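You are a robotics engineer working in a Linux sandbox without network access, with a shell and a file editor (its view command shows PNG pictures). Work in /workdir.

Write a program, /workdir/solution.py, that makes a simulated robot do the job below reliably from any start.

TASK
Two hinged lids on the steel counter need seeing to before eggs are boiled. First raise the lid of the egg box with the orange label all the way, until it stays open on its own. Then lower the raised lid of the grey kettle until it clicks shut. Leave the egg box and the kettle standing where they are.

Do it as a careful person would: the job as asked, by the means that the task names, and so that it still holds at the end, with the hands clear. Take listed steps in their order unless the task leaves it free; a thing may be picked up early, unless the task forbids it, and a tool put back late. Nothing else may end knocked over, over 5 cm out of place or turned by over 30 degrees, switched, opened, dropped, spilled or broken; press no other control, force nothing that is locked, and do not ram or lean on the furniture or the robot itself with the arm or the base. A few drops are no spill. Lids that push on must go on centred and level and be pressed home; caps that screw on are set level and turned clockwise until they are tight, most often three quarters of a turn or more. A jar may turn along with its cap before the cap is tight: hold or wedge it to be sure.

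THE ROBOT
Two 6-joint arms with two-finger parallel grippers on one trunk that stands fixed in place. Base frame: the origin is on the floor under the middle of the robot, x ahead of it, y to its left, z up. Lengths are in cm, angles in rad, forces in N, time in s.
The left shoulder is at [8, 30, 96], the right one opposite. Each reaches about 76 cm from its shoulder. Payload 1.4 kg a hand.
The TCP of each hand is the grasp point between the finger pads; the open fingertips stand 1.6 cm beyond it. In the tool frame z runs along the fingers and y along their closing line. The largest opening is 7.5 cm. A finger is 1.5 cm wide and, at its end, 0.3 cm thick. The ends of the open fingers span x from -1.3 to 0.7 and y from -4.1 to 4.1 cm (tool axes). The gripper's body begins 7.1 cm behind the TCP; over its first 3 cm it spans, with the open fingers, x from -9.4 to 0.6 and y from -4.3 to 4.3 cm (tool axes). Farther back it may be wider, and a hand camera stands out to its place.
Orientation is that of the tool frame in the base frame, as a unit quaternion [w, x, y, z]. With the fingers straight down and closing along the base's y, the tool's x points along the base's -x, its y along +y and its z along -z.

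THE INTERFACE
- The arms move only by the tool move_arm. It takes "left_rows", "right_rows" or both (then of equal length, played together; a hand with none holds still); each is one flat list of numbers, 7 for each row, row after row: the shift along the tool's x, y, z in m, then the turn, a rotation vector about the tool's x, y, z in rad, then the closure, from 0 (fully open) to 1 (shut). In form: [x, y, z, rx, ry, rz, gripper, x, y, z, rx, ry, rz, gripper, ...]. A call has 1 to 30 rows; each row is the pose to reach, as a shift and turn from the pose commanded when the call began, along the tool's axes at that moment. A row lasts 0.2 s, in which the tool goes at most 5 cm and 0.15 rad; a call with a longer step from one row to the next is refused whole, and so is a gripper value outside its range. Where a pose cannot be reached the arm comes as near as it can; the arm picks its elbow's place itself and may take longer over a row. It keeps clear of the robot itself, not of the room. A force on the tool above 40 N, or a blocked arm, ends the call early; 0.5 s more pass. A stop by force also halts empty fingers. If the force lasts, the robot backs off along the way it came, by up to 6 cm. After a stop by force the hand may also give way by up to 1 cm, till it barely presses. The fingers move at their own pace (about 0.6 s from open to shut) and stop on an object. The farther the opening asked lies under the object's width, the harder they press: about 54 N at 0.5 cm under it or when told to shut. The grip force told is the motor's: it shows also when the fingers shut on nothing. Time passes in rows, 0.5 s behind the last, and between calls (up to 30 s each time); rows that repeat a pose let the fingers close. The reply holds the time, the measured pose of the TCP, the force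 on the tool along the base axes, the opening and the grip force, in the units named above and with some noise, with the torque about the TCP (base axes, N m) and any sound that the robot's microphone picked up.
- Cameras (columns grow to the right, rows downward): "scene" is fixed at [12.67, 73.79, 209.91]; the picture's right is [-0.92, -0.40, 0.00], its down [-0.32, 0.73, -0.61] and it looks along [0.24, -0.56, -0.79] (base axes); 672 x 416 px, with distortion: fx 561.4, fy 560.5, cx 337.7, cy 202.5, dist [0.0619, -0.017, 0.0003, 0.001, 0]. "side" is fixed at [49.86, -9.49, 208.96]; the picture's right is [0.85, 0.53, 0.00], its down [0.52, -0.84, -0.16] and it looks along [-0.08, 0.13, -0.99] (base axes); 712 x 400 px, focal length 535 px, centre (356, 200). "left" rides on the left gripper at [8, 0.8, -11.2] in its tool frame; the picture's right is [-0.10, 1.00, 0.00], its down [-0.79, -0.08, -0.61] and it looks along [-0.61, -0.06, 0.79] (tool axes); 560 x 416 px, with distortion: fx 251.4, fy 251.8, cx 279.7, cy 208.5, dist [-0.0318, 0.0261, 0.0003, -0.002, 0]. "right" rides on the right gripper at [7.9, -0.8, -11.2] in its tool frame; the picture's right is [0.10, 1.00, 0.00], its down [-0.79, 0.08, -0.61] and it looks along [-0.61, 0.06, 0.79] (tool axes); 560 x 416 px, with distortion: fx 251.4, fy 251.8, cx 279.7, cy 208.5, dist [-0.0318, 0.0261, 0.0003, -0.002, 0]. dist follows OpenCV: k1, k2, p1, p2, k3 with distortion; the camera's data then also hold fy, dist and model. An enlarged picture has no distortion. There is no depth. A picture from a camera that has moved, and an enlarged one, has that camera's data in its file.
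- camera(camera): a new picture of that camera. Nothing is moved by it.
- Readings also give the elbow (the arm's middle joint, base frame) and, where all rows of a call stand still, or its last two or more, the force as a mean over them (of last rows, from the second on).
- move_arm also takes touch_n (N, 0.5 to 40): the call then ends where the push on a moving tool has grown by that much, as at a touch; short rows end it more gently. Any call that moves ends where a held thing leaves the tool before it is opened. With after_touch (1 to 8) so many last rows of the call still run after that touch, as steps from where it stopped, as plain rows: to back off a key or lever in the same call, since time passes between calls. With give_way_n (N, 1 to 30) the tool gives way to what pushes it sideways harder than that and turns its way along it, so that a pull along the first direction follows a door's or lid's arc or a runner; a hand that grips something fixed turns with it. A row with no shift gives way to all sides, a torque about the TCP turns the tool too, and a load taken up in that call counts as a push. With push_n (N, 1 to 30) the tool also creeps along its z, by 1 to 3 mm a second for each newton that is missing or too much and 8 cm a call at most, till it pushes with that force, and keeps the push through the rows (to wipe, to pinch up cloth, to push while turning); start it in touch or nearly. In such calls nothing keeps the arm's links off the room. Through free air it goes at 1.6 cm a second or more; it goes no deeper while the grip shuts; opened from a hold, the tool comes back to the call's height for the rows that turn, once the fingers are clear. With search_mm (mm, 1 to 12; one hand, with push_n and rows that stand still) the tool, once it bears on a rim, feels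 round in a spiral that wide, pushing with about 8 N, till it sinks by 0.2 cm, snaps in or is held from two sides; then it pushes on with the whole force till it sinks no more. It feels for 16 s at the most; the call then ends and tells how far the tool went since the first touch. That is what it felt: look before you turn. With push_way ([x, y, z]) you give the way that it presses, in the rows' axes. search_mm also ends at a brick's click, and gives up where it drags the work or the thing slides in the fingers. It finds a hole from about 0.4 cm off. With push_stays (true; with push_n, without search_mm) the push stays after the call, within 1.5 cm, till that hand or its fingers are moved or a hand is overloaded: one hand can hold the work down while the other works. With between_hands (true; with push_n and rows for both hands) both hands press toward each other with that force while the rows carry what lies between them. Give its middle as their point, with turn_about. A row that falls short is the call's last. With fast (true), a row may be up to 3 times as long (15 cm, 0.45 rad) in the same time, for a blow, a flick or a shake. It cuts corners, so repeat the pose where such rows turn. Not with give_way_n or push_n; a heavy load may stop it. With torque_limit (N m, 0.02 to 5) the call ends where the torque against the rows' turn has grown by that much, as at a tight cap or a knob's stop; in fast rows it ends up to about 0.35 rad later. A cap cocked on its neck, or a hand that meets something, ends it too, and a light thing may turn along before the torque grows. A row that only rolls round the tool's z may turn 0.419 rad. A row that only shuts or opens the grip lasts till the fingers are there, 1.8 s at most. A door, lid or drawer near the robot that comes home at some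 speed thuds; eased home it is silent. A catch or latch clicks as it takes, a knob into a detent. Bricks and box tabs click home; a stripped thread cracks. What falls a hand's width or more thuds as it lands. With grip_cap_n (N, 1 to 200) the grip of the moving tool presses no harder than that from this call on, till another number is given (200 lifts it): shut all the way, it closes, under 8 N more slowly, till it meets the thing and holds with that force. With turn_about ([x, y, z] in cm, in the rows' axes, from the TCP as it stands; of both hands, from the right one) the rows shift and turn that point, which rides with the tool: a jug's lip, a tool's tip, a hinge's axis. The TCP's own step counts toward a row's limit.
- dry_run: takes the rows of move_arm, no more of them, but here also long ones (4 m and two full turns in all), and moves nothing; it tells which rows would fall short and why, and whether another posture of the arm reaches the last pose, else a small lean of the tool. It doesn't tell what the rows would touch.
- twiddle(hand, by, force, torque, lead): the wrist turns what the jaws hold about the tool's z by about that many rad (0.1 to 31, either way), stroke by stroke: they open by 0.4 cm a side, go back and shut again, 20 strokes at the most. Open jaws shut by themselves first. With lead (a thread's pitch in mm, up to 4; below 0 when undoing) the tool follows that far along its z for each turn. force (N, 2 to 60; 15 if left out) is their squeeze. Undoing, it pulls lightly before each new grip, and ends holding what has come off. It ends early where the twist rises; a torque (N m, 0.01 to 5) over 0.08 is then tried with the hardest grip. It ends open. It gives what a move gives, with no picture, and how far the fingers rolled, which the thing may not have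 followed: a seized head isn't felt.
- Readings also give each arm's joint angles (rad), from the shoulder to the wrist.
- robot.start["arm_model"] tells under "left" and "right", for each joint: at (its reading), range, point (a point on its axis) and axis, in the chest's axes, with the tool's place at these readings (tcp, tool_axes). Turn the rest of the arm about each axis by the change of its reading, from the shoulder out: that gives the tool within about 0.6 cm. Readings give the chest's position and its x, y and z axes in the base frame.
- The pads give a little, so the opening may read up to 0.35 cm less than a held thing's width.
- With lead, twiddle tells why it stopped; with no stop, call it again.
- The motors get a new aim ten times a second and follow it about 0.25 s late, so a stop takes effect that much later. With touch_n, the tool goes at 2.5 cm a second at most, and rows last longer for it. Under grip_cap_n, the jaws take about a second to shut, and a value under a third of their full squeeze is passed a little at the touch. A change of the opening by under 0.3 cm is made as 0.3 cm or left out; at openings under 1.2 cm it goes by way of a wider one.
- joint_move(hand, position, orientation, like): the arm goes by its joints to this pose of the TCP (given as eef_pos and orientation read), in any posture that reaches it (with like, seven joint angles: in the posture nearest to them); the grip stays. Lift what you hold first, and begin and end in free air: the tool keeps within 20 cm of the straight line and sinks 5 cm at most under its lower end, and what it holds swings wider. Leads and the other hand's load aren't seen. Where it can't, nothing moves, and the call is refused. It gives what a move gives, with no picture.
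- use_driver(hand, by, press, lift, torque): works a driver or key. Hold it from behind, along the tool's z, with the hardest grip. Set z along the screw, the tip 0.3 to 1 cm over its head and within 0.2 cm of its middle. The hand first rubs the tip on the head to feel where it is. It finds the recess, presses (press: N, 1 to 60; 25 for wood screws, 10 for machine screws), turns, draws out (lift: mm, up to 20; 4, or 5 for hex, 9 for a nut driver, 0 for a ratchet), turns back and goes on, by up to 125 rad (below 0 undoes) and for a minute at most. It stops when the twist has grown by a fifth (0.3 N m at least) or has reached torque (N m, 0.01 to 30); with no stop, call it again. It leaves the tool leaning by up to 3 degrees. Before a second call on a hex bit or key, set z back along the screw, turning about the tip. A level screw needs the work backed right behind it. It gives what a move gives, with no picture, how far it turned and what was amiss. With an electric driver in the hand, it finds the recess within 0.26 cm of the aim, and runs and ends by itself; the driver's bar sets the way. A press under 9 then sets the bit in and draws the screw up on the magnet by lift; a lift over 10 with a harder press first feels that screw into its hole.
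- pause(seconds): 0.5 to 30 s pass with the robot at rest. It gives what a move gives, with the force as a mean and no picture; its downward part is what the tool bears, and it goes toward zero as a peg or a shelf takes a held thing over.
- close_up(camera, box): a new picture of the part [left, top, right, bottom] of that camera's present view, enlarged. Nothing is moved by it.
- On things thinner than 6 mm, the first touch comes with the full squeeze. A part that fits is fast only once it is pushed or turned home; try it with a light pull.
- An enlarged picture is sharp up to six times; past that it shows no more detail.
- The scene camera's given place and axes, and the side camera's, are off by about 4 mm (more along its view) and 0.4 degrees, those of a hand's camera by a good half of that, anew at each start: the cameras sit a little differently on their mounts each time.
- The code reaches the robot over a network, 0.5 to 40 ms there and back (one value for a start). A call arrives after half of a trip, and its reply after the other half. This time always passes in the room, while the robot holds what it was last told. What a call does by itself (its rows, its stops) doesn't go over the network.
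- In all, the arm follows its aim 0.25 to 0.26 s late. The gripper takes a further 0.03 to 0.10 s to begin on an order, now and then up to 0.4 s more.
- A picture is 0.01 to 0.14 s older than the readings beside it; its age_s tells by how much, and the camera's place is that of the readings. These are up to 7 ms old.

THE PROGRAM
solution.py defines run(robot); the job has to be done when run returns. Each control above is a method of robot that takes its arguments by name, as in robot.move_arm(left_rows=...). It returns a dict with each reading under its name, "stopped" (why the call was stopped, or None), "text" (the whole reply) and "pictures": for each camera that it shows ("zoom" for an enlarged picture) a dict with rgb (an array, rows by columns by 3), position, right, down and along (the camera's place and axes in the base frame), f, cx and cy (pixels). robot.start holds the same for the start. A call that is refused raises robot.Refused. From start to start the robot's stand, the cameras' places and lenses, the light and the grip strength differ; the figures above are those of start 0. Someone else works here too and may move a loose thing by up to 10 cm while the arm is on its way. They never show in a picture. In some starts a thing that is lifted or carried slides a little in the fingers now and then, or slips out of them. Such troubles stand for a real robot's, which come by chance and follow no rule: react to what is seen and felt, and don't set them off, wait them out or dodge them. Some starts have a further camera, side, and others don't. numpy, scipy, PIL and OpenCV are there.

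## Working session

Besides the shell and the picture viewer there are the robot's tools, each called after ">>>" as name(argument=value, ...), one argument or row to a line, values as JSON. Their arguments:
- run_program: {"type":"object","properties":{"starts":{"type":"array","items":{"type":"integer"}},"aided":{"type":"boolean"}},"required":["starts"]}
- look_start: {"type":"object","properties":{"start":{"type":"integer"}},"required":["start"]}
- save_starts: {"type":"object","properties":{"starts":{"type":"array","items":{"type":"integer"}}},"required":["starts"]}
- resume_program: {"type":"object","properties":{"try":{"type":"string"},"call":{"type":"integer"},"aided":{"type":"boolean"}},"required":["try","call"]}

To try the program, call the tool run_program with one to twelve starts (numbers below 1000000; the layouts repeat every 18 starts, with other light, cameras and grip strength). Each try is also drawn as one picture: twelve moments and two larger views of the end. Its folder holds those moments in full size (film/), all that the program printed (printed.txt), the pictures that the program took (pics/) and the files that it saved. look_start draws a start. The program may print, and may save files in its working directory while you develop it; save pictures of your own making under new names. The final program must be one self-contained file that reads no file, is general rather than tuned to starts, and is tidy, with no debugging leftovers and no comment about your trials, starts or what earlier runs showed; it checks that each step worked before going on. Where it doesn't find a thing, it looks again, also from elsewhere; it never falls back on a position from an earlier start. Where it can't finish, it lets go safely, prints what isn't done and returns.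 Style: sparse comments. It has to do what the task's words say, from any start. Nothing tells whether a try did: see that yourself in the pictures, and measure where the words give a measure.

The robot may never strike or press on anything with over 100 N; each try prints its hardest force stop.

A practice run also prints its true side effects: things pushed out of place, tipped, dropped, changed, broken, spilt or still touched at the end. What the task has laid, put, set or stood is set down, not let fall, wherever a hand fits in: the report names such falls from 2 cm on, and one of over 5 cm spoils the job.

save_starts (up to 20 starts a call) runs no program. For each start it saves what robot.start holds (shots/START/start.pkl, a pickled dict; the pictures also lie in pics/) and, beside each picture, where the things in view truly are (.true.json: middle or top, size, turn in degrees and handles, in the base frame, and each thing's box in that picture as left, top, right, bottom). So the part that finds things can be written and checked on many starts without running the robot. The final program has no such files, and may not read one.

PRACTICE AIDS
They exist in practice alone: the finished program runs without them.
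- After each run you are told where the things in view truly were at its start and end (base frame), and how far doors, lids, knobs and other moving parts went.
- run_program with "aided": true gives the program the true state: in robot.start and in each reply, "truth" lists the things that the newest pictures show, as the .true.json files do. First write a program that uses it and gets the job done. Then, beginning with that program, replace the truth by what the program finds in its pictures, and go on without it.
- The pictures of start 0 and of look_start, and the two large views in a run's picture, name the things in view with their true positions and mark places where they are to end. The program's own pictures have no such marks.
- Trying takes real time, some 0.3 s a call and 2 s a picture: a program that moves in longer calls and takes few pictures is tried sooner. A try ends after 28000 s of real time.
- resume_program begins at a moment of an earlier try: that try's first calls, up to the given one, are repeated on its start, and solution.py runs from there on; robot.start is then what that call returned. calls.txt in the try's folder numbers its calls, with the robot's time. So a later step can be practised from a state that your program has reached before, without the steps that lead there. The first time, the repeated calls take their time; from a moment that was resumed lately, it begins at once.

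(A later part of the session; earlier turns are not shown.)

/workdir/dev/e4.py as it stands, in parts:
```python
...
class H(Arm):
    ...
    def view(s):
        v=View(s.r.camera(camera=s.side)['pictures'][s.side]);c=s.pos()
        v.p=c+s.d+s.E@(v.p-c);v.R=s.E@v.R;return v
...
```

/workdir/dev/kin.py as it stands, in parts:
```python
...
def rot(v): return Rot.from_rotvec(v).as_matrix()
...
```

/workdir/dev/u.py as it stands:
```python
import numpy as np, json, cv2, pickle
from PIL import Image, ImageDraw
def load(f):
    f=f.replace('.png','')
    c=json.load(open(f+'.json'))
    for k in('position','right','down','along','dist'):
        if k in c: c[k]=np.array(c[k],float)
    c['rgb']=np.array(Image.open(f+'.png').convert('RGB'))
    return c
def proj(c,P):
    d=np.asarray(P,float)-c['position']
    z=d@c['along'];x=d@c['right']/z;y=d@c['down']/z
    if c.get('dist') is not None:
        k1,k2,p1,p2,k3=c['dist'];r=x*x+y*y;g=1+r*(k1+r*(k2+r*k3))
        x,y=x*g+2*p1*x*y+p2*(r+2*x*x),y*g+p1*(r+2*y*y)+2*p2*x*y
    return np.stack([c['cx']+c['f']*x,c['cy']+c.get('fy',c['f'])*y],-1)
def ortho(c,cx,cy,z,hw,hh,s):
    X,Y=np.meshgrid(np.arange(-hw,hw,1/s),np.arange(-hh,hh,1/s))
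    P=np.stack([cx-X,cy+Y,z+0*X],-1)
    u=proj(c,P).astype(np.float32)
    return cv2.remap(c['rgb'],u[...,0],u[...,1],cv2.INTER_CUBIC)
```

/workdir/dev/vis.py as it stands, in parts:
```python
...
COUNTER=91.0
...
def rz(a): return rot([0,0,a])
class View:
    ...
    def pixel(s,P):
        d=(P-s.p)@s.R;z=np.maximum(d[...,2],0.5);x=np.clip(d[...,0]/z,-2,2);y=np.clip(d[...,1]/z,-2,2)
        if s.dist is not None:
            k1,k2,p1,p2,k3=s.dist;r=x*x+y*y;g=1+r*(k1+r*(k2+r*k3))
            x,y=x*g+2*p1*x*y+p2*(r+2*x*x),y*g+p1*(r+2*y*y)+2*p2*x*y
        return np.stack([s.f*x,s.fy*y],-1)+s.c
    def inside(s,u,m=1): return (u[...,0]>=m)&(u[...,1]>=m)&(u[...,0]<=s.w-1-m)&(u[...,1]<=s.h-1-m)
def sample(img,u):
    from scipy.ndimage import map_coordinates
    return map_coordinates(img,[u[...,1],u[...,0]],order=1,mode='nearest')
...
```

```bash
cd /workdir; cat > dev/ket.py <<'E'
from scipy.optimize import minimize
def ring(r,z,y=0.0,n=20):
    a=np.arange(n)*2*np.pi/n
    return np.column_stack([r*np.cos(a),y+r*np.sin(a),np.full(n,z)])
def ball(c,r):
    return np.vstack([ring(np.sqrt(1-z*z),z,n=8) for z in(-.92,-.4,.4,.92)])*np.array(r)*1.04+c
def block(xs,ys,zs): return np.array([[x,y,z] for x in xs for y in ys for z in zs],float)
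def swing(P,hinge,deg): return (P-hinge)@rot([np.radians(deg),0,0]).T+hinge
KH=np.array([0,-6.2,19.9])
PAR=dict(rb=7.8,rm=7.1,rt=5.9,zt=19.6,rl=5.9,cut=4.0,zl0=19.6,zl1=20.1,rd=3.0,zd=20.7,rp=5.2,zp=19.1,ky=1.5,kz=22.0,kr=1.3,kh=0.6,
 h0z=18.3,h1y=-10.8,h1z=18.0,h2y=-12.7,h2z=16.0,h3y=-12.7,h3z=6.5,h4y=-11.2,h4z=4.9,h5z=4.5,hr=1.1,ri=5.55,sy=8.0,zf=1.0)
def kettle_parts(lid,P=PAR):
    g=type('G',(),P)
    H=[(0,-6.3,g.h0z),(0,g.h1y,g.h1z),(0,g.h2y,g.h2z),(0,g.h3y,g.h3z),(0,g.h4y,g.h4z),(0,-8,g.h5z)]
    fit=[np.vstack([ball(a,g.hr),ball(b,g.hr)]) for a,b in zip(H,H[1:])]+[block((9.7,12.2),(-1.2,1.2),(2,2.6))@rz(np.radians(210)).T]
    spout=np.array([[-3.3,4.9,g.zt],[3.3,4.9,g.zt],[-.5,g.sy,g.zt],[.5,g.sy,g.zt],[0,6.2,15.5]])
    body=[(np.vstack([ring(g.rb,0),ring(g.rb,g.zf)]),-1.0),(np.vstack([ring(g.rb,g.zf),ring(g.rm,10),ring(g.rt,g.zt)]),-.25),(spout,-.25)]
    mouth=[(ring(g.ri,g.zt),-.8),(spout[:4]-[0,.5,0],-.8)]
    disc=np.vstack([ring(g.rl,g.zl0),ring(g.rl,g.zl1),ring(g.rd,g.zd),ring(g.rp,g.zp)]);disc[:,1]=np.minimum(disc[:,1],g.cut)
    top=[disc,ball((0,g.ky,g.kz),(g.kr,g.kr,g.kh)),np.vstack([ring(.45,20.5,g.ky,6),ring(.45,g.kz,g.ky,6)])]
    return fit,body,mouth,[(swing(p,KH,lid),-1.0) for p in top]
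def kettle_scene(parts,eye):
    fit,body,mouth,top=parts
    behind=[p for p in fit if p.mean(0)[:2]@eye[:2]<0 and eye[2]<4*np.hypot(*eye[:2])]
    front=[p for p in fit if not any(p is b for b in behind)]
    return [(p,-1.0) for p in behind]+body+(mouth if eye[2]>19.6 else [])+[(p,-1.0) for p in front]+top
def paint(view,scene,p,R,scale,corner,size):
    img=np.zeros(size[::-1],np.uint8)
    u=((view.pixel(np.vstack([s for s,_ in scene])@R.T+p)+.5)*scale-.5-corner)*16
    i=0
    for s,shade in scene:
        cv2.fillConvexPoly(img,cv2.convexHull(u[i:i+len(s)].round().astype(np.int32)),int(-250*shade),cv2.LINE_8,4);i+=len(s)
    return img
class Edges:
    def __init__(s,view,scale,blur=1.0,hide=None):
        s.view,s.scale,s.blur=view,scale,blur
        g=np.log(view.rgb.mean(2)+12)
        g=cv2.GaussianBlur(cv2.resize(g,None,fx=scale,fy=scale,interpolation=cv2.INTER_AREA if scale<1 else cv2.INTER_LINEAR),(0,0),blur)
        gy,gx=np.gradient(g);n=np.hypot(gx,gy)+0.05/blur
        s.mask=np.ones_like(g) if hide is None else 1-cv2.resize(hide,g.shape[::-1],interpolation=cv2.INTER_AREA)
        s.field=np.gradient(gx/n*s.mask,axis=1)+np.gradient(gy/n*s.mask,axis=0)
        s.field[[0,-1]]=0;s.field[:,[0,-1]]=0
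    def stamp(s,parts,p,R):
        scene=kettle_scene(parts,(s.view.p-p)@R)
        u=s.view.pixel(np.vstack([q for q,_ in scene])@R.T+p)*s.scale
        lim=np.array(s.field.shape[::-1])
        lo=np.clip(np.floor(u.min(0))-3,-20,lim).astype(int);hi=np.clip(np.ceil(u.max(0))+4,0,lim+20).astype(int)
        if (hi-lo).min()<8:return None
        img=paint(s.view,scene,p,R,s.scale*3,lo*3+0,tuple((hi-lo)*3))
        img=cv2.resize(img,tuple(hi-lo),interpolation=cv2.INTER_AREA).astype(np.float32)/250
        return img,lo
    def window(s,img,lo,size):
        M=np.float32([[1,0,-lo[0]],[0,1,-lo[1]]]);return cv2.warpAffine(img,M,(int(size[0]),int(size[1])),flags=cv2.INTER_NEAREST)
    def scores(s,parts,p,R,reach=0):
        got=s.stamp(parts,p,R)
        if got is None:return np.zeros((2*reach+1,)*2,np.float32)
        img,lo=got;size=np.array(img.shape[::-1])
        edge=np.hypot(*np.gradient(cv2.GaussianBlur(img,(0,0),0.8)))
        seen=(edge*s.window(s.mask,lo,size)).sum()
        F=s.window(s.field,lo-reach,size+2*reach)
        num=cv2.matchTemplate(F,img,cv2.TM_CCORR) if reach else np.array([[(F*img).sum()]])
        return num/(0.6*seen+0.4*edge.sum()+1e-3)
def search_kettle(views,parts,xs=(38,78),ys=(-45,45)):
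    X,Y=np.meshgrid(np.arange(*xs,1.),np.arange(*ys,1.),indexing='ij');yaws=np.radians(np.arange(0,360,20))
    S=np.zeros((len(yaws),)+X.shape);mid=np.array([0,0,18.])
    for v in views:
        px=v.f/np.linalg.norm(v.p-[55,0,105]);E=Edges(v,2/px,1.2)
        for i in range(0,X.shape[0],10):
            for j in range(0,X.shape[1],10):
                P=np.stack([X[i:i+10,j:j+10],Y[i:i+10,j:j+10],COUNTER+0*X[i:i+10,j:j+10]],-1);c=P.mean((0,1))
                du=(v.pixel(P+mid)-v.pixel(c+mid))*E.scale;r=int(np.abs(du).max())+1
                if not v.inside(v.pixel(c+mid),-30):continue
                for k,a in enumerate(yaws):
                    S[k,i:i+10,j:j+10]+=sample(E.scores(parts,c,rz(a),r),du+r)/len(views)
    out=[]
    for n in range(4):
        k,i,j=np.unravel_index(S.argmax(),S.shape);out.append((S[k,i,j],X[i,j],Y[i,j],yaws[k]))
        S[np.ix_(np.arange(k-1,k+2)%len(yaws),range(max(0,i-3),min(i+4,S.shape[1])),range(max(0,j-3),min(j+4,S.shape[2])))]=-1
    return out
def climb(f,x,step,rounds):
    x=np.array(x,float);o=minimize(lambda v:-f(v),x,method='Nelder-Mead',options=dict(initial_simplex=np.vstack([x,x+np.diag(step)]),maxfev=rounds,xatol=0.01,fatol=1e-4))
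    return o.x,-o.fun
E
cat > dev/t5.py <<'E'
exec(open('/workdir/dev/t1.py').read().split("if __name__")[0]);exec(open('/workdir/dev/ket.py').read())
import pickle,json,glob
def tru(s):
    th={}
    for f in glob.glob(f'/workdir/shots/{s}/pics/*.true.json'):
        for t in json.load(open(f))['things']: th[t['name']]=t
    return th
if __name__=='__main__':
  parts=kettle_parts(81.8)
  for s in sys.argv[2:]:
    d=pickle.load(open(f'/workdir/shots/{s}/start.pkl','rb'));K=np.array(tru(s)['kettle']['centre'])+[0,3.1,0]
    v=View(d['pictures'][sys.argv[1]]);t=time.time()
    E=Edges(v,1,1.0);o=[]
    for sc,x,y,a in search_kettle([v],parts):
        z,q=climb(lambda z:E.scores(parts,np.r_[z[:2],COUNTER],rz(z[2]/10))[0,0],[x,y,a*10],[.7,.7,1.5],80)
        o.append('%.2f>%.2f (%.1f %.1f %.0f)'%(sc,q,z[0]-K[0],z[1]-K[1],(np.degrees(z[2]/10)+180)%360-180))
    print(s,' | '.join(o),'%.1fs'%(time.time()-t))
E
python3 dev/t5.py scene $(seq 0 17) 108 113 116 117 > dev/o1.txt & python3 dev/t5.py side $(seq 0 9) > dev/o2.txt; wait; cat dev/o1.txt dev/o2.txt
```

```text
0 0.63>0.63 (0.2 -0.2 0) | 0.33>0.24 (-3.1 -8.9 131) | 0.33>0.28 (0.7 -11.0 156) | 0.33>0.34 (0.3 -0.1 -85) 1.0s
1 0.68>0.64 (-0.7 -0.3 -1) | 0.45>0.22 (6.0 18.3 162) | 0.42>0.28 (2.1 -11.4 -56) | 0.39>0.33 (-2.2 -1.3 -1) 1.1s
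2 0.59>0.55 (-0.3 0.5 0) | 0.33>0.22 (-6.7 13.4 -95) | 0.33>0.28 (11.4 -11.7 -95) | 0.32>0.18 (8.0 4.1 138) 1.0s
3 0.69>0.65 (-0.5 -0.2 -1) | 0.34>0.31 (-0.4 -0.2 -99) | 0.33>0.19 (-5.0 -7.3 124) | 0.31>0.36 (-0.3 -0.2 45) 1.1s
4 0.71>0.66 (-0.9 0.1 -0) | 0.48>0.25 (8.4 20.0 169) | 0.39>0.32 (-2.8 -1.0 3) | 0.38>0.20 (13.4 31.9 127) 0.9s
5 0.68>0.68 (-0.5 0.4 -1) | 0.44>0.27 (8.0 20.8 163) | 0.37>0.34 (-3.1 -0.8 7) | 0.36>0.29 (13.2 33.3 108) 0.9s
6 0.67>0.67 (0.1 0.0 2) | 0.48>0.27 (-1.0 -0.7 57) | 0.41>0.38 (0.0 -0.1 -22) | 0.39>0.22 (5.4 19.9 -175) 0.8s
7 0.68>0.58 (0.3 -0.2 0) | 0.41>0.28 (10.1 -13.4 -105) | 0.34>0.31 (0.6 -0.4 67) | 0.34>0.58 (0.4 -0.2 0) 0.9s
8 0.66>0.59 (0.2 0.6 1) | 0.31>0.27 (0.4 0.6 -87) | 0.31>0.17 (17.8 14.0 -56) | 0.31>0.26 (0.2 0.5 -68) 0.9s
9 0.61>0.52 (0.1 0.4 1) | 0.32>0.20 (6.0 4.0 134) | 0.30>0.24 (0.3 0.3 179) | 0.30>0.22 (3.3 0.9 -17) 1.0s
10 0.70>0.70 (0.3 -0.8 -0) | 0.40>0.36 (0.4 -0.9 -123) | 0.40>0.36 (0.4 -0.8 -83) | 0.33>0.39 (0.3 -0.9 39) 0.9s
11 0.54>0.51 (-0.1 0.7 1) | 0.35>0.20 (6.7 4.1 138) | 0.30>0.28 (2.4 0.8 -12) | 0.29>0.14 (1.4 1.3 -60) 0.9s
12 0.64>0.50 (9.1 13.9 -141) | 0.62>0.57 (-1.3 -0.2 0) | 0.41>0.46 (8.7 13.0 -151) | 0.37>0.22 (10.5 12.2 144) 0.8s
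13 0.72>0.58 (0.2 -1.1 1) | 0.35>0.24 (4.1 -1.1 -21) | 0.34>0.27 (-8.5 9.2 -118) | 0.31>0.19 (0.5 -0.1 177) 0.9s
14 0.58>0.52 (0.8 0.7 1) | 0.39>0.37 (1.0 0.7 57) | 0.35>0.14 (1.8 2.5 -42) | 0.31>0.29 (20.0 3.2 -167) 1.0s
15 0.58>0.59 (-0.4 -0.2 4) | 0.36>0.33 (-9.2 8.2 53) | 0.34>0.23 (1.9 11.0 -85) | 0.34>0.31 (-0.3 -0.2 -104) 0.9s
16 0.59>0.49 (0.5 -0.1 0) | 0.42>0.22 (-1.4 -10.4 142) | 0.37>0.23 (-15.5 20.9 -83) | 0.32>0.20 (0.3 -9.8 149) 0.7s
17 0.71>0.61 (0.3 0.0 -1) | 0.38>0.27 (9.5 -11.2 -96) | 0.33>0.25 (-9.7 6.7 57) | 0.33>0.31 (2.0 0.2 -10) 0.9s
108 0.58>0.51 (0.3 0.8 -0) | 0.35>0.14 (-1.7 -7.4 146) | 0.31>0.15 (2.6 -6.7 -139) | 0.30>0.18 (-1.5 -8.7 -162) 0.8s
113 0.62>0.56 (8.3 16.8 -140) | 0.61>0.57 (-0.3 0.3 1) | 0.42>0.28 (9.2 15.2 117) | 0.37>0.54 (8.0 16.4 -145) 0.8s
116 0.63>0.49 (0.0 0.2 -0) | 0.35>0.21 (14.2 7.1 -149) | 0.34>0.19 (-2.4 -9.9 137) | 0.34>0.15 (2.3 -8.7 -137) 0.7s
117 0.33>0.30 (0.4 0.1 3) | 0.31>0.19 (0.9 0.2 -95) | 0.29>0.24 (0.2 0.1 45) | 0.28>0.17 (-16.6 11.4 -102) 0.9s
0 0.72>0.71 (-0.5 0.3 0) | 0.42>0.30 (-0.4 0.4 150) | 0.40>0.25 (-3.1 -10.2 -172) | 0.38>0.22 (0.4 -7.2 -39) 0.9s
1 0.73>0.72 (-0.0 0.2 -0) | 0.41>0.21 (-19.2 10.3 -143) | 0.41>0.24 (-0.5 -5.8 -168) | 0.38>0.23 (-0.2 -7.7 -40) 0.8s
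2 0.71>0.69 (0.1 0.1 1) | 0.41>0.23 (2.0 -5.3 -136) | 0.41>0.29 (0.1 0.1 -178) | 0.38>0.21 (0.3 -10.6 167) 0.8s
3 0.71>0.66 (-0.3 0.1 0) | 0.39>0.19 (3.3 -0.4 -95) | 0.37>0.24 (-6.2 -1.3 96) | 0.36>0.23 (2.2 0.5 -58) 0.8s
4 0.65>0.63 (0.5 0.2 -0) | 0.39>0.23 (0.8 -2.1 -119) | 0.37>0.20 (-6.0 -1.3 102) | 0.37>0.29 (7.1 -5.0 -92) 1.1s
5 0.71>0.71 (-0.6 0.5 -0) | 0.40>0.25 (-1.0 -2.5 -160) | 0.40>0.25 (-1.3 -10.0 -159) | 0.38>0.25 (-2.1 -11.4 167) 0.8s
6 0.63>0.64 (-0.2 -0.3 -1) | 0.38>0.22 (16.2 -0.9 -81) | 0.37>0.21 (-4.9 -9.9 -179) | 0.37>0.15 (2.5 -12.0 159) 0.9s
7 0.73>0.67 (0.2 -0.1 -0) | 0.42>0.25 (0.4 -0.1 54) | 0.38>0.26 (0.2 0.0 -55) | 0.37>0.21 (15.9 23.9 178) 0.8s
8 0.69>0.68 (-0.0 -0.2 -0) | 0.39>0.31 (0.1 -0.2 171) | 0.36>0.25 (-4.1 -10.5 -176) | 0.36>0.21 (1.4 -3.3 -16) 0.8s
9 0.73>0.70 (-0.0 -0.1 0) | 0.42>0.22 (0.7 -7.8 -42) | 0.39>0.26 (-0.1 -0.1 -37) | 0.38>0.19 (6.5 -7.9 -117) 0.8s
```

```bash
cd /workdir; ls; ls dev runs; wc -l dev/*.py; cat dev/kin.py dev/vis.py
```

```text
dev
pics
runs
shots
solution.py
start0
dev:
e1.py
e2.py
e3.py
e4.py
e5.py
e6.py
e7.py
ket.py
kin.py
lib.py
m0.png
m1.png
m2.png
mont.py
o1.txt
o2.txt
summ.py
t1.py
t2.py
t3.py
t4.py
t5.py
tile.py
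u.py
vis.py

runs:
003_start1
003_start16
003_start17
004_start1
005_start16
006_start16
007_start16
008_start1
009_start1
010_start1
011_start1
012_start1
   14 dev/e1.py
   21 dev/e2.py
   16 dev/e3.py
   45 dev/e4.py
   12 dev/e5.py
   27 dev/e6.py
   12 dev/e7.py
   82 dev/ket.py
   44 dev/kin.py
   51 dev/lib.py
   12 dev/mont.py
   13 dev/summ.py
   23 dev/t1.py
   11 dev/t2.py
    8 dev/t3.py
   12 dev/t4.py
   17 dev/t5.py
   10 dev/tile.py
   21 dev/u.py
   67 dev/vis.py
  518 total
import numpy as np
from scipy.spatial.transform import Rotation as Rot
from scipy.optimize import least_squares

def unit(v):
    v=np.asarray(v,float); return v/np.linalg.norm(v)
def rot(v): return Rot.from_rotvec(v).as_matrix()
def rotvec(R): return Rot.from_matrix(R).as_rotvec()
def q2m(q): return Rot.from_quat([q[1],q[2],q[3],q[0]]).as_matrix()
def m2q(R):
    x,y,z,w=Rot.from_matrix(R).as_quat(); return [float(w),float(x),float(y),float(z)]
def aim(yaw,dip,roll):
    """degrees; roll 0: camera below"""
    y,d,r=np.radians([yaw,dip,roll])
    z=np.array([np.cos(d)*np.cos(y),np.cos(d)*np.sin(y),-np.sin(d)])
    s=np.array([-np.sin(y),np.cos(y),0])
    return np.column_stack([np.cross(s,z),s,z])@rot([0,0,r])
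class Kin:
    def __init__(s,start,side):
        m=start['arm_model'][side]
        s.use=[0,1,3,4,5,6]
        o=np.array(start['chest position']);A=np.array(start['chest axes']).T
        s.at=np.array(m['at'])[s.use]; s.rng=np.array(m['range'])[s.use]
        s.pt=np.array(m['point'])[s.use]@A.T+o; s.ax=np.array([unit(a) for a in np.array(m['axis'])[s.use]@A.T])
        s.tcp=A@np.array(m['tcp'])+o; s.R0=Rot.from_matrix(A@np.array(m['tool_axes']).T).as_matrix()
    def fk(s,q,full=False):
        R=np.eye(3);t=np.zeros(3);P=[];A=[]
        for a,p,d in zip(s.ax,s.pt,q-s.at):
            P.append(R@p+t);A.append(R@a)
            K=np.array([[0,-a[2],a[1]],[a[2],0,-a[0]],[-a[1],a[0],0]])
            Q=np.eye(3)+np.sin(d)*K+(1-np.cos(d))*K@K
            t=t+R@(p-Q@p);R=R@Q
        if full: return R@s.tcp+t,R@s.R0,np.array(P),np.array(A)
        return R@s.tcp+t,R@s.R0
    def ik(s,p,R,q0=None):
        q=np.array(s.at if q0 is None else q0,float)
        for i in range(80):
            pp,RR,P,A=s.fk(q,True)
            e=np.r_[p-pp,20*rotvec(R@RR.T)]
            if np.linalg.norm(e)<0.02:break
            J=np.vstack([np.cross(A,pp-P).T,20*A.T])
            d=np.linalg.solve(J.T@J+2*np.eye(6),J.T@e)
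            q=np.clip(q+d*min(1,0.4/np.abs(d).max()),s.rng[:,0],s.rng[:,1])
        return q,np.linalg.norm(e)
import cv2
COUNTER=91.0
LABEL_Z=7.2
def rz(a): return rot([0,0,a])
class View:
    def __init__(s,pic):
        s.rgb=np.asarray(pic['rgb'],np.float32);s.h,s.w=s.rgb.shape[:2]
        s.p=np.array(pic['position'],float);s.R=Rot.from_matrix(np.column_stack([pic['right'],pic['down'],pic['along']])).as_matrix()
        s.f=pic['f'];s.fy=pic.get('fy',s.f);s.c=np.array([pic['cx'],pic['cy']])-0.5
        s.dist=pic.get('dist')
    def pixel(s,P):
        d=(P-s.p)@s.R;z=np.maximum(d[...,2],0.5);x=np.clip(d[...,0]/z,-2,2);y=np.clip(d[...,1]/z,-2,2)
        if s.dist is not None:
            k1,k2,p1,p2,k3=s.dist;r=x*x+y*y;g=1+r*(k1+r*(k2+r*k3))
            x,y=x*g+2*p1*x*y+p2*(r+2*x*x),y*g+p1*(r+2*y*y)+2*p2*x*y
        return np.stack([s.f*x,s.fy*y],-1)+s.c
    def inside(s,u,m=1): return (u[...,0]>=m)&(u[...,1]>=m)&(u[...,0]<=s.w-1-m)&(u[...,1]<=s.h-1-m)
def sample(img,u):
    from scipy.ndimage import map_coordinates
    return map_coordinates(img,[u[...,1],u[...,0]],order=1,mode='nearest')
def orange(rgb):
    grey=np.median(rgb[...,0]+1)/np.median(rgb[...,2]+1)
    return rgb[...,0]-rgb[...,2]*np.clip(grey,0.75,1.3)
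def label_art(blur,res=20):
    y,x=(np.mgrid[-5*res:5*res,-7*res:7*res]+0.5)/res
    def patch(x0,x1,y0,y1):
        return np.clip(np.minimum(x-x0,x1-x)*res+.5,0,1)*np.clip(np.minimum(y-y0,y1-y)*res+.5,0,1)
    art=patch(-5.82,5.82,0.43,3.61)-0.9*patch(-2.73,-0.06,0.43,2.6)+0.4*patch(-2.47,-0.3,0.5,2.2)-0.95*patch(-4.89,-0.4,2.96,3.47)
    art+=0.55*(patch(0.3,4.8,-1.5,-0.45)+patch(-4.4,-0.3,-1.5,-0.3))
    return x,y,cv2.GaussianBlur(art.astype(np.float32),(0,0),blur*res)
def label_points(blur,step,margin):
    x,y,art=label_art(blur)
    keep=(abs(x)<5.82+margin)&(abs(y)<3.61+margin)
    if blur<0.2: keep&=(y>0.1)|(y<-2.6)
    keep[np.arange(len(y))%step>0]=False;keep[:,np.arange(x.shape[1])%step>0]=False
    return np.column_stack([x[keep],y[keep],np.full(keep.sum(),LABEL_Z)]),art[keep]
def standard(a):
    a=a-a.mean(-1,keepdims=True);return a/(np.sqrt((a*a).mean(-1,keepdims=True))+1e-6)
def fit_label(view,p,R,tilt_prior,shift=0):
    """p,R: box pose; returns refined pose and correlation"""
    img=orange(view.rgb);centre=np.array([0,1,LABEL_Z])
    up=R[:,2];c0=p+R@centre
    scale=view.f/np.linalg.norm(p+R@centre-view.p)
    for blur,step,margin in((0.5,10,1.0),(0.25,5,0.7),(0.06,2,0.45)):
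        P,art=label_points(blur,step,margin)
        im=cv2.GaussianBlur(img,(0,0),max(0.6,0.6*blur*scale))
        if shift:
            best=(-1,)
            for a in np.arange(-shift,shift+.01,0.025):
                for b in np.arange(-shift,shift+.01,0.025):
                    Q=rot(view.R@[a,b,0]);u=view.pixel((P@R.T+p-view.p)@Q.T+view.p);m=view.inside(u)
                    if m.mean()>0.3:
                        s=np.mean(standard(sample(im,u[m]))*standard(art[m]))*m.mean()**0.15
                        if s>best[0]:best=(s,Q)
            if best[0]<0:return p,R,0
            p,R=best[1]@(p-view.p)+view.p,best[1]@R;shift=0
        m=view.inside(view.pixel(P@R.T+p),3)
        if m.mean()<0.25:return p,R,0
        P,art=P[m]-centre,standard(art[m]);c=p+R@centre
        def seen(v): return standard(sample(im,view.pixel(P@(rot(v[3:]/10)@R).T+c+v[:3])))
        def res(v):
            RR=rot(v[3:]/10)@R
            return np.r_[(seen(v)-art)*10/np.sqrt(len(art)),tilt_prior*(RR[:,2]-up),tilt_prior/10*(c+v[:3]-c0)@up]
        v=least_squares(lambda v:res(v-1),np.ones(6),diff_step=0.01,max_nfev=25).x-1
        R=rot(v[3:]/10)@R;p=c+v[:3]-R@centre
    u=view.pixel(P@R.T+c+v[:3])
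    return p,R,float(np.mean(standard(sample(im,u))*art))
```

```bash
cd /workdir; cat dev/lib.py dev/e4.py dev/e5.py dev/e6.py
```

```text
import pickle
from PIL import Image
np.set_printoptions(precision=2,suppress=True,linewidth=170)
def proj(c,P):
    d=np.array(P,float)-c['position']
    return np.array([c['cx']+c['f']*(d@c['right'])/(d@c['along']),c['cy']+c['f']*(d@c['down'])/(d@c['along'])])
class Arm:
    def __init__(s,robot,side):
        s.r=robot;s.side=side;s.k=Kin(robot.start,side) if 'arm_model' in robot.start else None;s.last=robot.start
        s.p=s.pos();s.R=s.ori();s.g=0.0
    def pos(s): return np.array(s.last[s.side+'_eef_pos'])
    def ori(s): return q2m(s.last[s.side+'_orientation'])
    def f(s): return np.array(s.last[s.side+'_contact_force'])
    def rep(s,tag=''):
        print(tag,'t',s.last['time_s'],'cmd',s.p,'err',s.pos()-s.p,'rot',np.degrees(rotvec(s.ori()@s.R.T)),'F',s.f(),s.last['stopped'],[l for l in s.last['text'].split('\n') if 'sound' in l or 'hear' in l])
    def path(s,poses,g=None,step=3,**kw):
        if g is not None:s.g=g
        rows=[];p0,R0=s.p,s.R
        for p,R in poses:
            v=rotvec(R0.T@R);n=int(max(1,np.ceil(np.linalg.norm(p-p0)/step),np.ceil(np.linalg.norm(v)/0.12)))
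            for i in range(1,n+1): rows.append((p0+(p-p0)*i/n,R0@rot(v*i/n)))
            p0,R0=p,R
        while rows:
            ch,rows=rows[:30],rows[30:]
            fl=[]
            for p,R in ch: fl+=[*(s.R.T@(p-s.p)/100),*rotvec(s.R.T@R),s.g]
            s.last=s.r.move_arm(**{s.side+'_rows':[float(x) for x in fl]},**kw)
            s.p,s.R=ch[-1]
            if s.last['stopped']:
                print('STOP',s.last['stopped']);s.p=s.pos();s.R=s.ori();break
        return s.last
    def go(s,p,R=None,**kw): return s.path([(np.array(p,float),s.R if R is None else R)],**kw)
    def jm(s,p,R):
        s.last=s.r.joint_move(hand=s.side,position=[float(x) for x in p],orientation=m2q(R));s.p=np.array(p,float);s.R=R
def zoom(robot,cam,P,r):
    c=robot.start['pictures'].get(cam) or robot.camera(camera=cam)['pictures'][cam];H,W=c['rgb'].shape[:2]
    u=proj(c,P);h=r*c['f']/np.linalg.norm(P-c['position'])
    return robot.close_up(camera=cam,box=[int(max(0,u[0]-h)),int(max(0,u[1]-h)),int(min(W,u[0]+h)),int(min(H,u[1]+h))])
def truth(o): return {t['name']:t for t in o['truth']}
def joints(a): return np.array(a.last[a.side+'_joint angles'])[a.k.use]
def jpath(a,qs,**kw):
    q0=joints(a);P=[]
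    for q in qs:
        n=int(np.ceil(np.abs(q-q0).max()/0.08))
        P+=[a.k.fk(q0+(q-q0)*i/n) for i in range(1,n+1)];q0=q
    a.path(P,**kw)
def transit(a,p,R):
    q,e=a.k.ik(p,R,np.array([0.7,0.4,1.8,0,2,1.5]));print('ik',q,e)
    q0=joints(a)
    v1=np.array([q0[0],-0.45,2.0,1.2,1.57,0]);v2=np.array([q[0],-0.45,2.0,1.2,1.57,0]);v3=np.r_[q[0],-0.4,2.2,0.2,q[4],q[5]]
    jpath(a,[v1,v2,v3,q]);a.go(p,R)
TIP=np.array([0.6,3.75,1.6]);HINGE=np.array([0,-5.3,3.5])
def st(a,tag):
    t=truth(a.last)
    print(tag,'F',a.f(),'lid',t['egg box lid']['now'],'box',t['egg box']['centre'],t['egg box']['yaw'],t['egg box']['tilt'],[l for l in a.last['text'].split('\n') if 'sound' in l or 'hear' in l])
class H(Arm):
    d=np.zeros(3);E=np.eye(3)
    def tip(s,tip=TIP): return s.pos()+s.d+s.E@s.ori()@tip
    def reach(s,goal,R,tip=TIP,tol=0.1,n=4,**kw):
        Rr=s.E.T@R;p=goal-R@tip-s.d
        for i in range(n):
            e=p-s.pos();w=rotvec(Rr@s.ori().T)
            if np.linalg.norm(goal-s.tip(tip))<tol:break
            if i==0 and np.linalg.norm(e)>4: s.go(p,Rr,**kw)
            else: s.go(s.p+(1 if i==0 else 0.8)*e,rot((1 if i==0 else 0.5)*w)@s.R,**kw)
    def view(s):
        v=View(s.r.camera(camera=s.side)['pictures'][s.side]);c=s.pos()
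        v.p=c+s.d+s.E@(v.p-c);v.R=s.E@v.R;return v
    def register(s,B,RB,shift=0):
        p,R,q=fit_label(s.view(),B,RB,1,shift)
        Q=RB@R.T;c=s.pos();s.d=Q@(c+s.d-p)+B-c;s.E=Q@s.E
        print('   reg %.2f'%q,'d',s.d,'E',np.degrees(rotvec(s.E)),'tip',RB.T@(s.tip()-B),'read',s.pos())
def transit(a,p,R):
    sg=1
    q,e=a.k.ik(p,R,np.array([0.5,0.4,1.8,0,2,-1.3]));print('ik',q,e)
    q0=joints(a)
    v1=np.array([q0[0],-0.45,2.0,1.2,1.57,0]);v2=np.array([q[0],-0.45,2.0,1.2,1.57,0]);v3=np.r_[q[0],-0.4,2.2,0.2,q[4],q[5]]
    jpath(a,[v1,v2,v3,q]);a.go(p,R)
def run(robot):
    tr=truth(robot.start);B=np.array(tr['egg box']['centre']);B[2]=91;RB=np.eye(3)
    a=H(robot,'right')
    R=aim(-3,25,-90)
    transit(a,B+[-6,8,13]-R@TIP,R);a.rep('jm')
    robot.camera(camera='side')
    a.register(B,RB,0.175)
    a.reach(B+[-0.5,7.2,7],R,tol=0.3);a.register(B,RB)
    a.reach(B+[-0.5,7.0,2.3],R);a.register(B,RB)
    for y in(6.2,5.8,5.5,5.2,4.9):
        a.reach(B+[-0.5,y,2.3],R,tol=0.08);a.register(B,RB);st(a,'in %.1f'%y)
    pickle.dump((a.p,a.R,a.d,a.E),open('s.pkl','wb'))
    for th in(5,10,15,20,27,35,45,55,65):
        Q=rot([np.radians(th),0,0])
        a.reach(B+HINGE+Q@(np.array([-0.5,5.4,3.7])-HINGE)-[0,0,0.7],R,tol=0.15,n=3)
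        st(a,'arc %d'%th)
        p,RL,q=fit_label(a.view(),B+HINGE-Q@HINGE,Q,1,0.05)
        print('    lid %.2f'%q,np.degrees(rotvec(RL)),'hinge',p+RL@HINGE-B-HINGE,'tip in lid',RL.T@(a.tip()+[0,0,.7]-p))
def run(robot):
    B=np.array([58,-17.4,91]);a=H(robot,'right');a.d=np.array([-0.28,-0.1,-0.11]);a.E=rot(np.radians([0.47,0.05,-0.83]))
    R=aim(-3,25,-90);C=np.array([0.6,4.2,-0.8])
    robot.camera(camera='side')
    def arc(th,r,x): t=np.radians(th);return B+HINGE+[x,r*np.cos(t),r*np.sin(t)]
    a.go(a.p+[0,2,-0.3]);a.go(a.p+[-4,0,0])
    a.reach(arc(50,8.5,-7.5),R,C,tol=0.3);st(a,'pre')
    for th in(60,70,80,90,100,110,120,130,140,145,150,155):
        a.reach(arc(th,8.5,-7.5),R,C,tol=0.25,n=2)
        st(a,'arc %d'%th)
        if th in(80,120,150): robot.camera(camera='right');zoom(robot,'scene',B+[-2,-5,8],14)
    a.go(a.p+[0,1,5]);st(a,'up');robot.camera(camera='right');zoom(robot,'scene',B+[-2,-5,8],14)
HK=np.array([0,-6.2,19.9])
def stk(a,tag):
    t=truth(a.last)
    print(tag,'err',a.pos()-a.p,'F',a.f(),'lid',t['kettle lid']['now'],'k',t['kettle']['centre'],t['kettle']['yaw'],t['kettle']['tilt'],{k:v for k,v in a.last.items() if not k.startswith(('left_','right_','chest','truth','pict','text','time','left joints','stopped'))})
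def run(robot):
    tr=truth(robot.start);K=np.array(tr['kettle']['centre'])+[0,3.1,0];K[2]=91
    a=H(robot,'left');a.g=1.0
    C=np.array([0.3,0.0,1.6])
    R=aim(0,20,0);p=K+[-20,-5,30]-R@C
    q,e=a.k.ik(p,R,np.array([0.5,0.4,1.8,0,2,0]));print('ik',q,e)
    q0=joints(a)
    jpath(a,[np.array([q0[0],-0.45,2.0,1.2,1.57,0]),np.r_[q[0],-0.4,2.0,0.4,q[4],q[5]],q]);a.go(p,R)
    robot.camera(camera='left')
    a.reach(K+[-12,-9,27.5],R,C,n=1);robot.camera(camera='left')
    def arc(th,r,x): return K+HK+rot([np.radians(th),0,0])@[x,r,0.5]
    R=aim(8,22,0)
    a.reach(arc(100,7.5,-8),R,C,n=1);a.reach(arc(100,7.5,-3.2),R,C,n=2);robot.camera(camera='left');robot.camera(camera='side')
    for th in(85,75,60,45,30,20,12,6,2,-2):
        R=aim(8*max(th,0)/82,35-13*max(th,0)/82,0)
        a.reach(arc(th,7.5,-3.2),R,C,tol=0.25,n=2 if th>5 else 1);stk(a,'arc %d'%th)
        if th in(60,12):robot.camera(camera='left');robot.camera(camera='side')
    for i in range(6):
        a.go(a.p-[0,0,0.5]);stk(a,'down')
        if truth(a.last)['kettle lid']['now']<0.3:break
    robot.camera(camera='left')
    a.go(a.p+[0,0,5]);stk(a,'up')
    a.reach(K+[-12,0,26],aim(0,30,0),C,n=1);robot.camera(camera='left');zoom(robot,'scene',K+[0,0,15],18);zoom(robot,'side',K+[0,0,15],18);stk(a,'end')
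```

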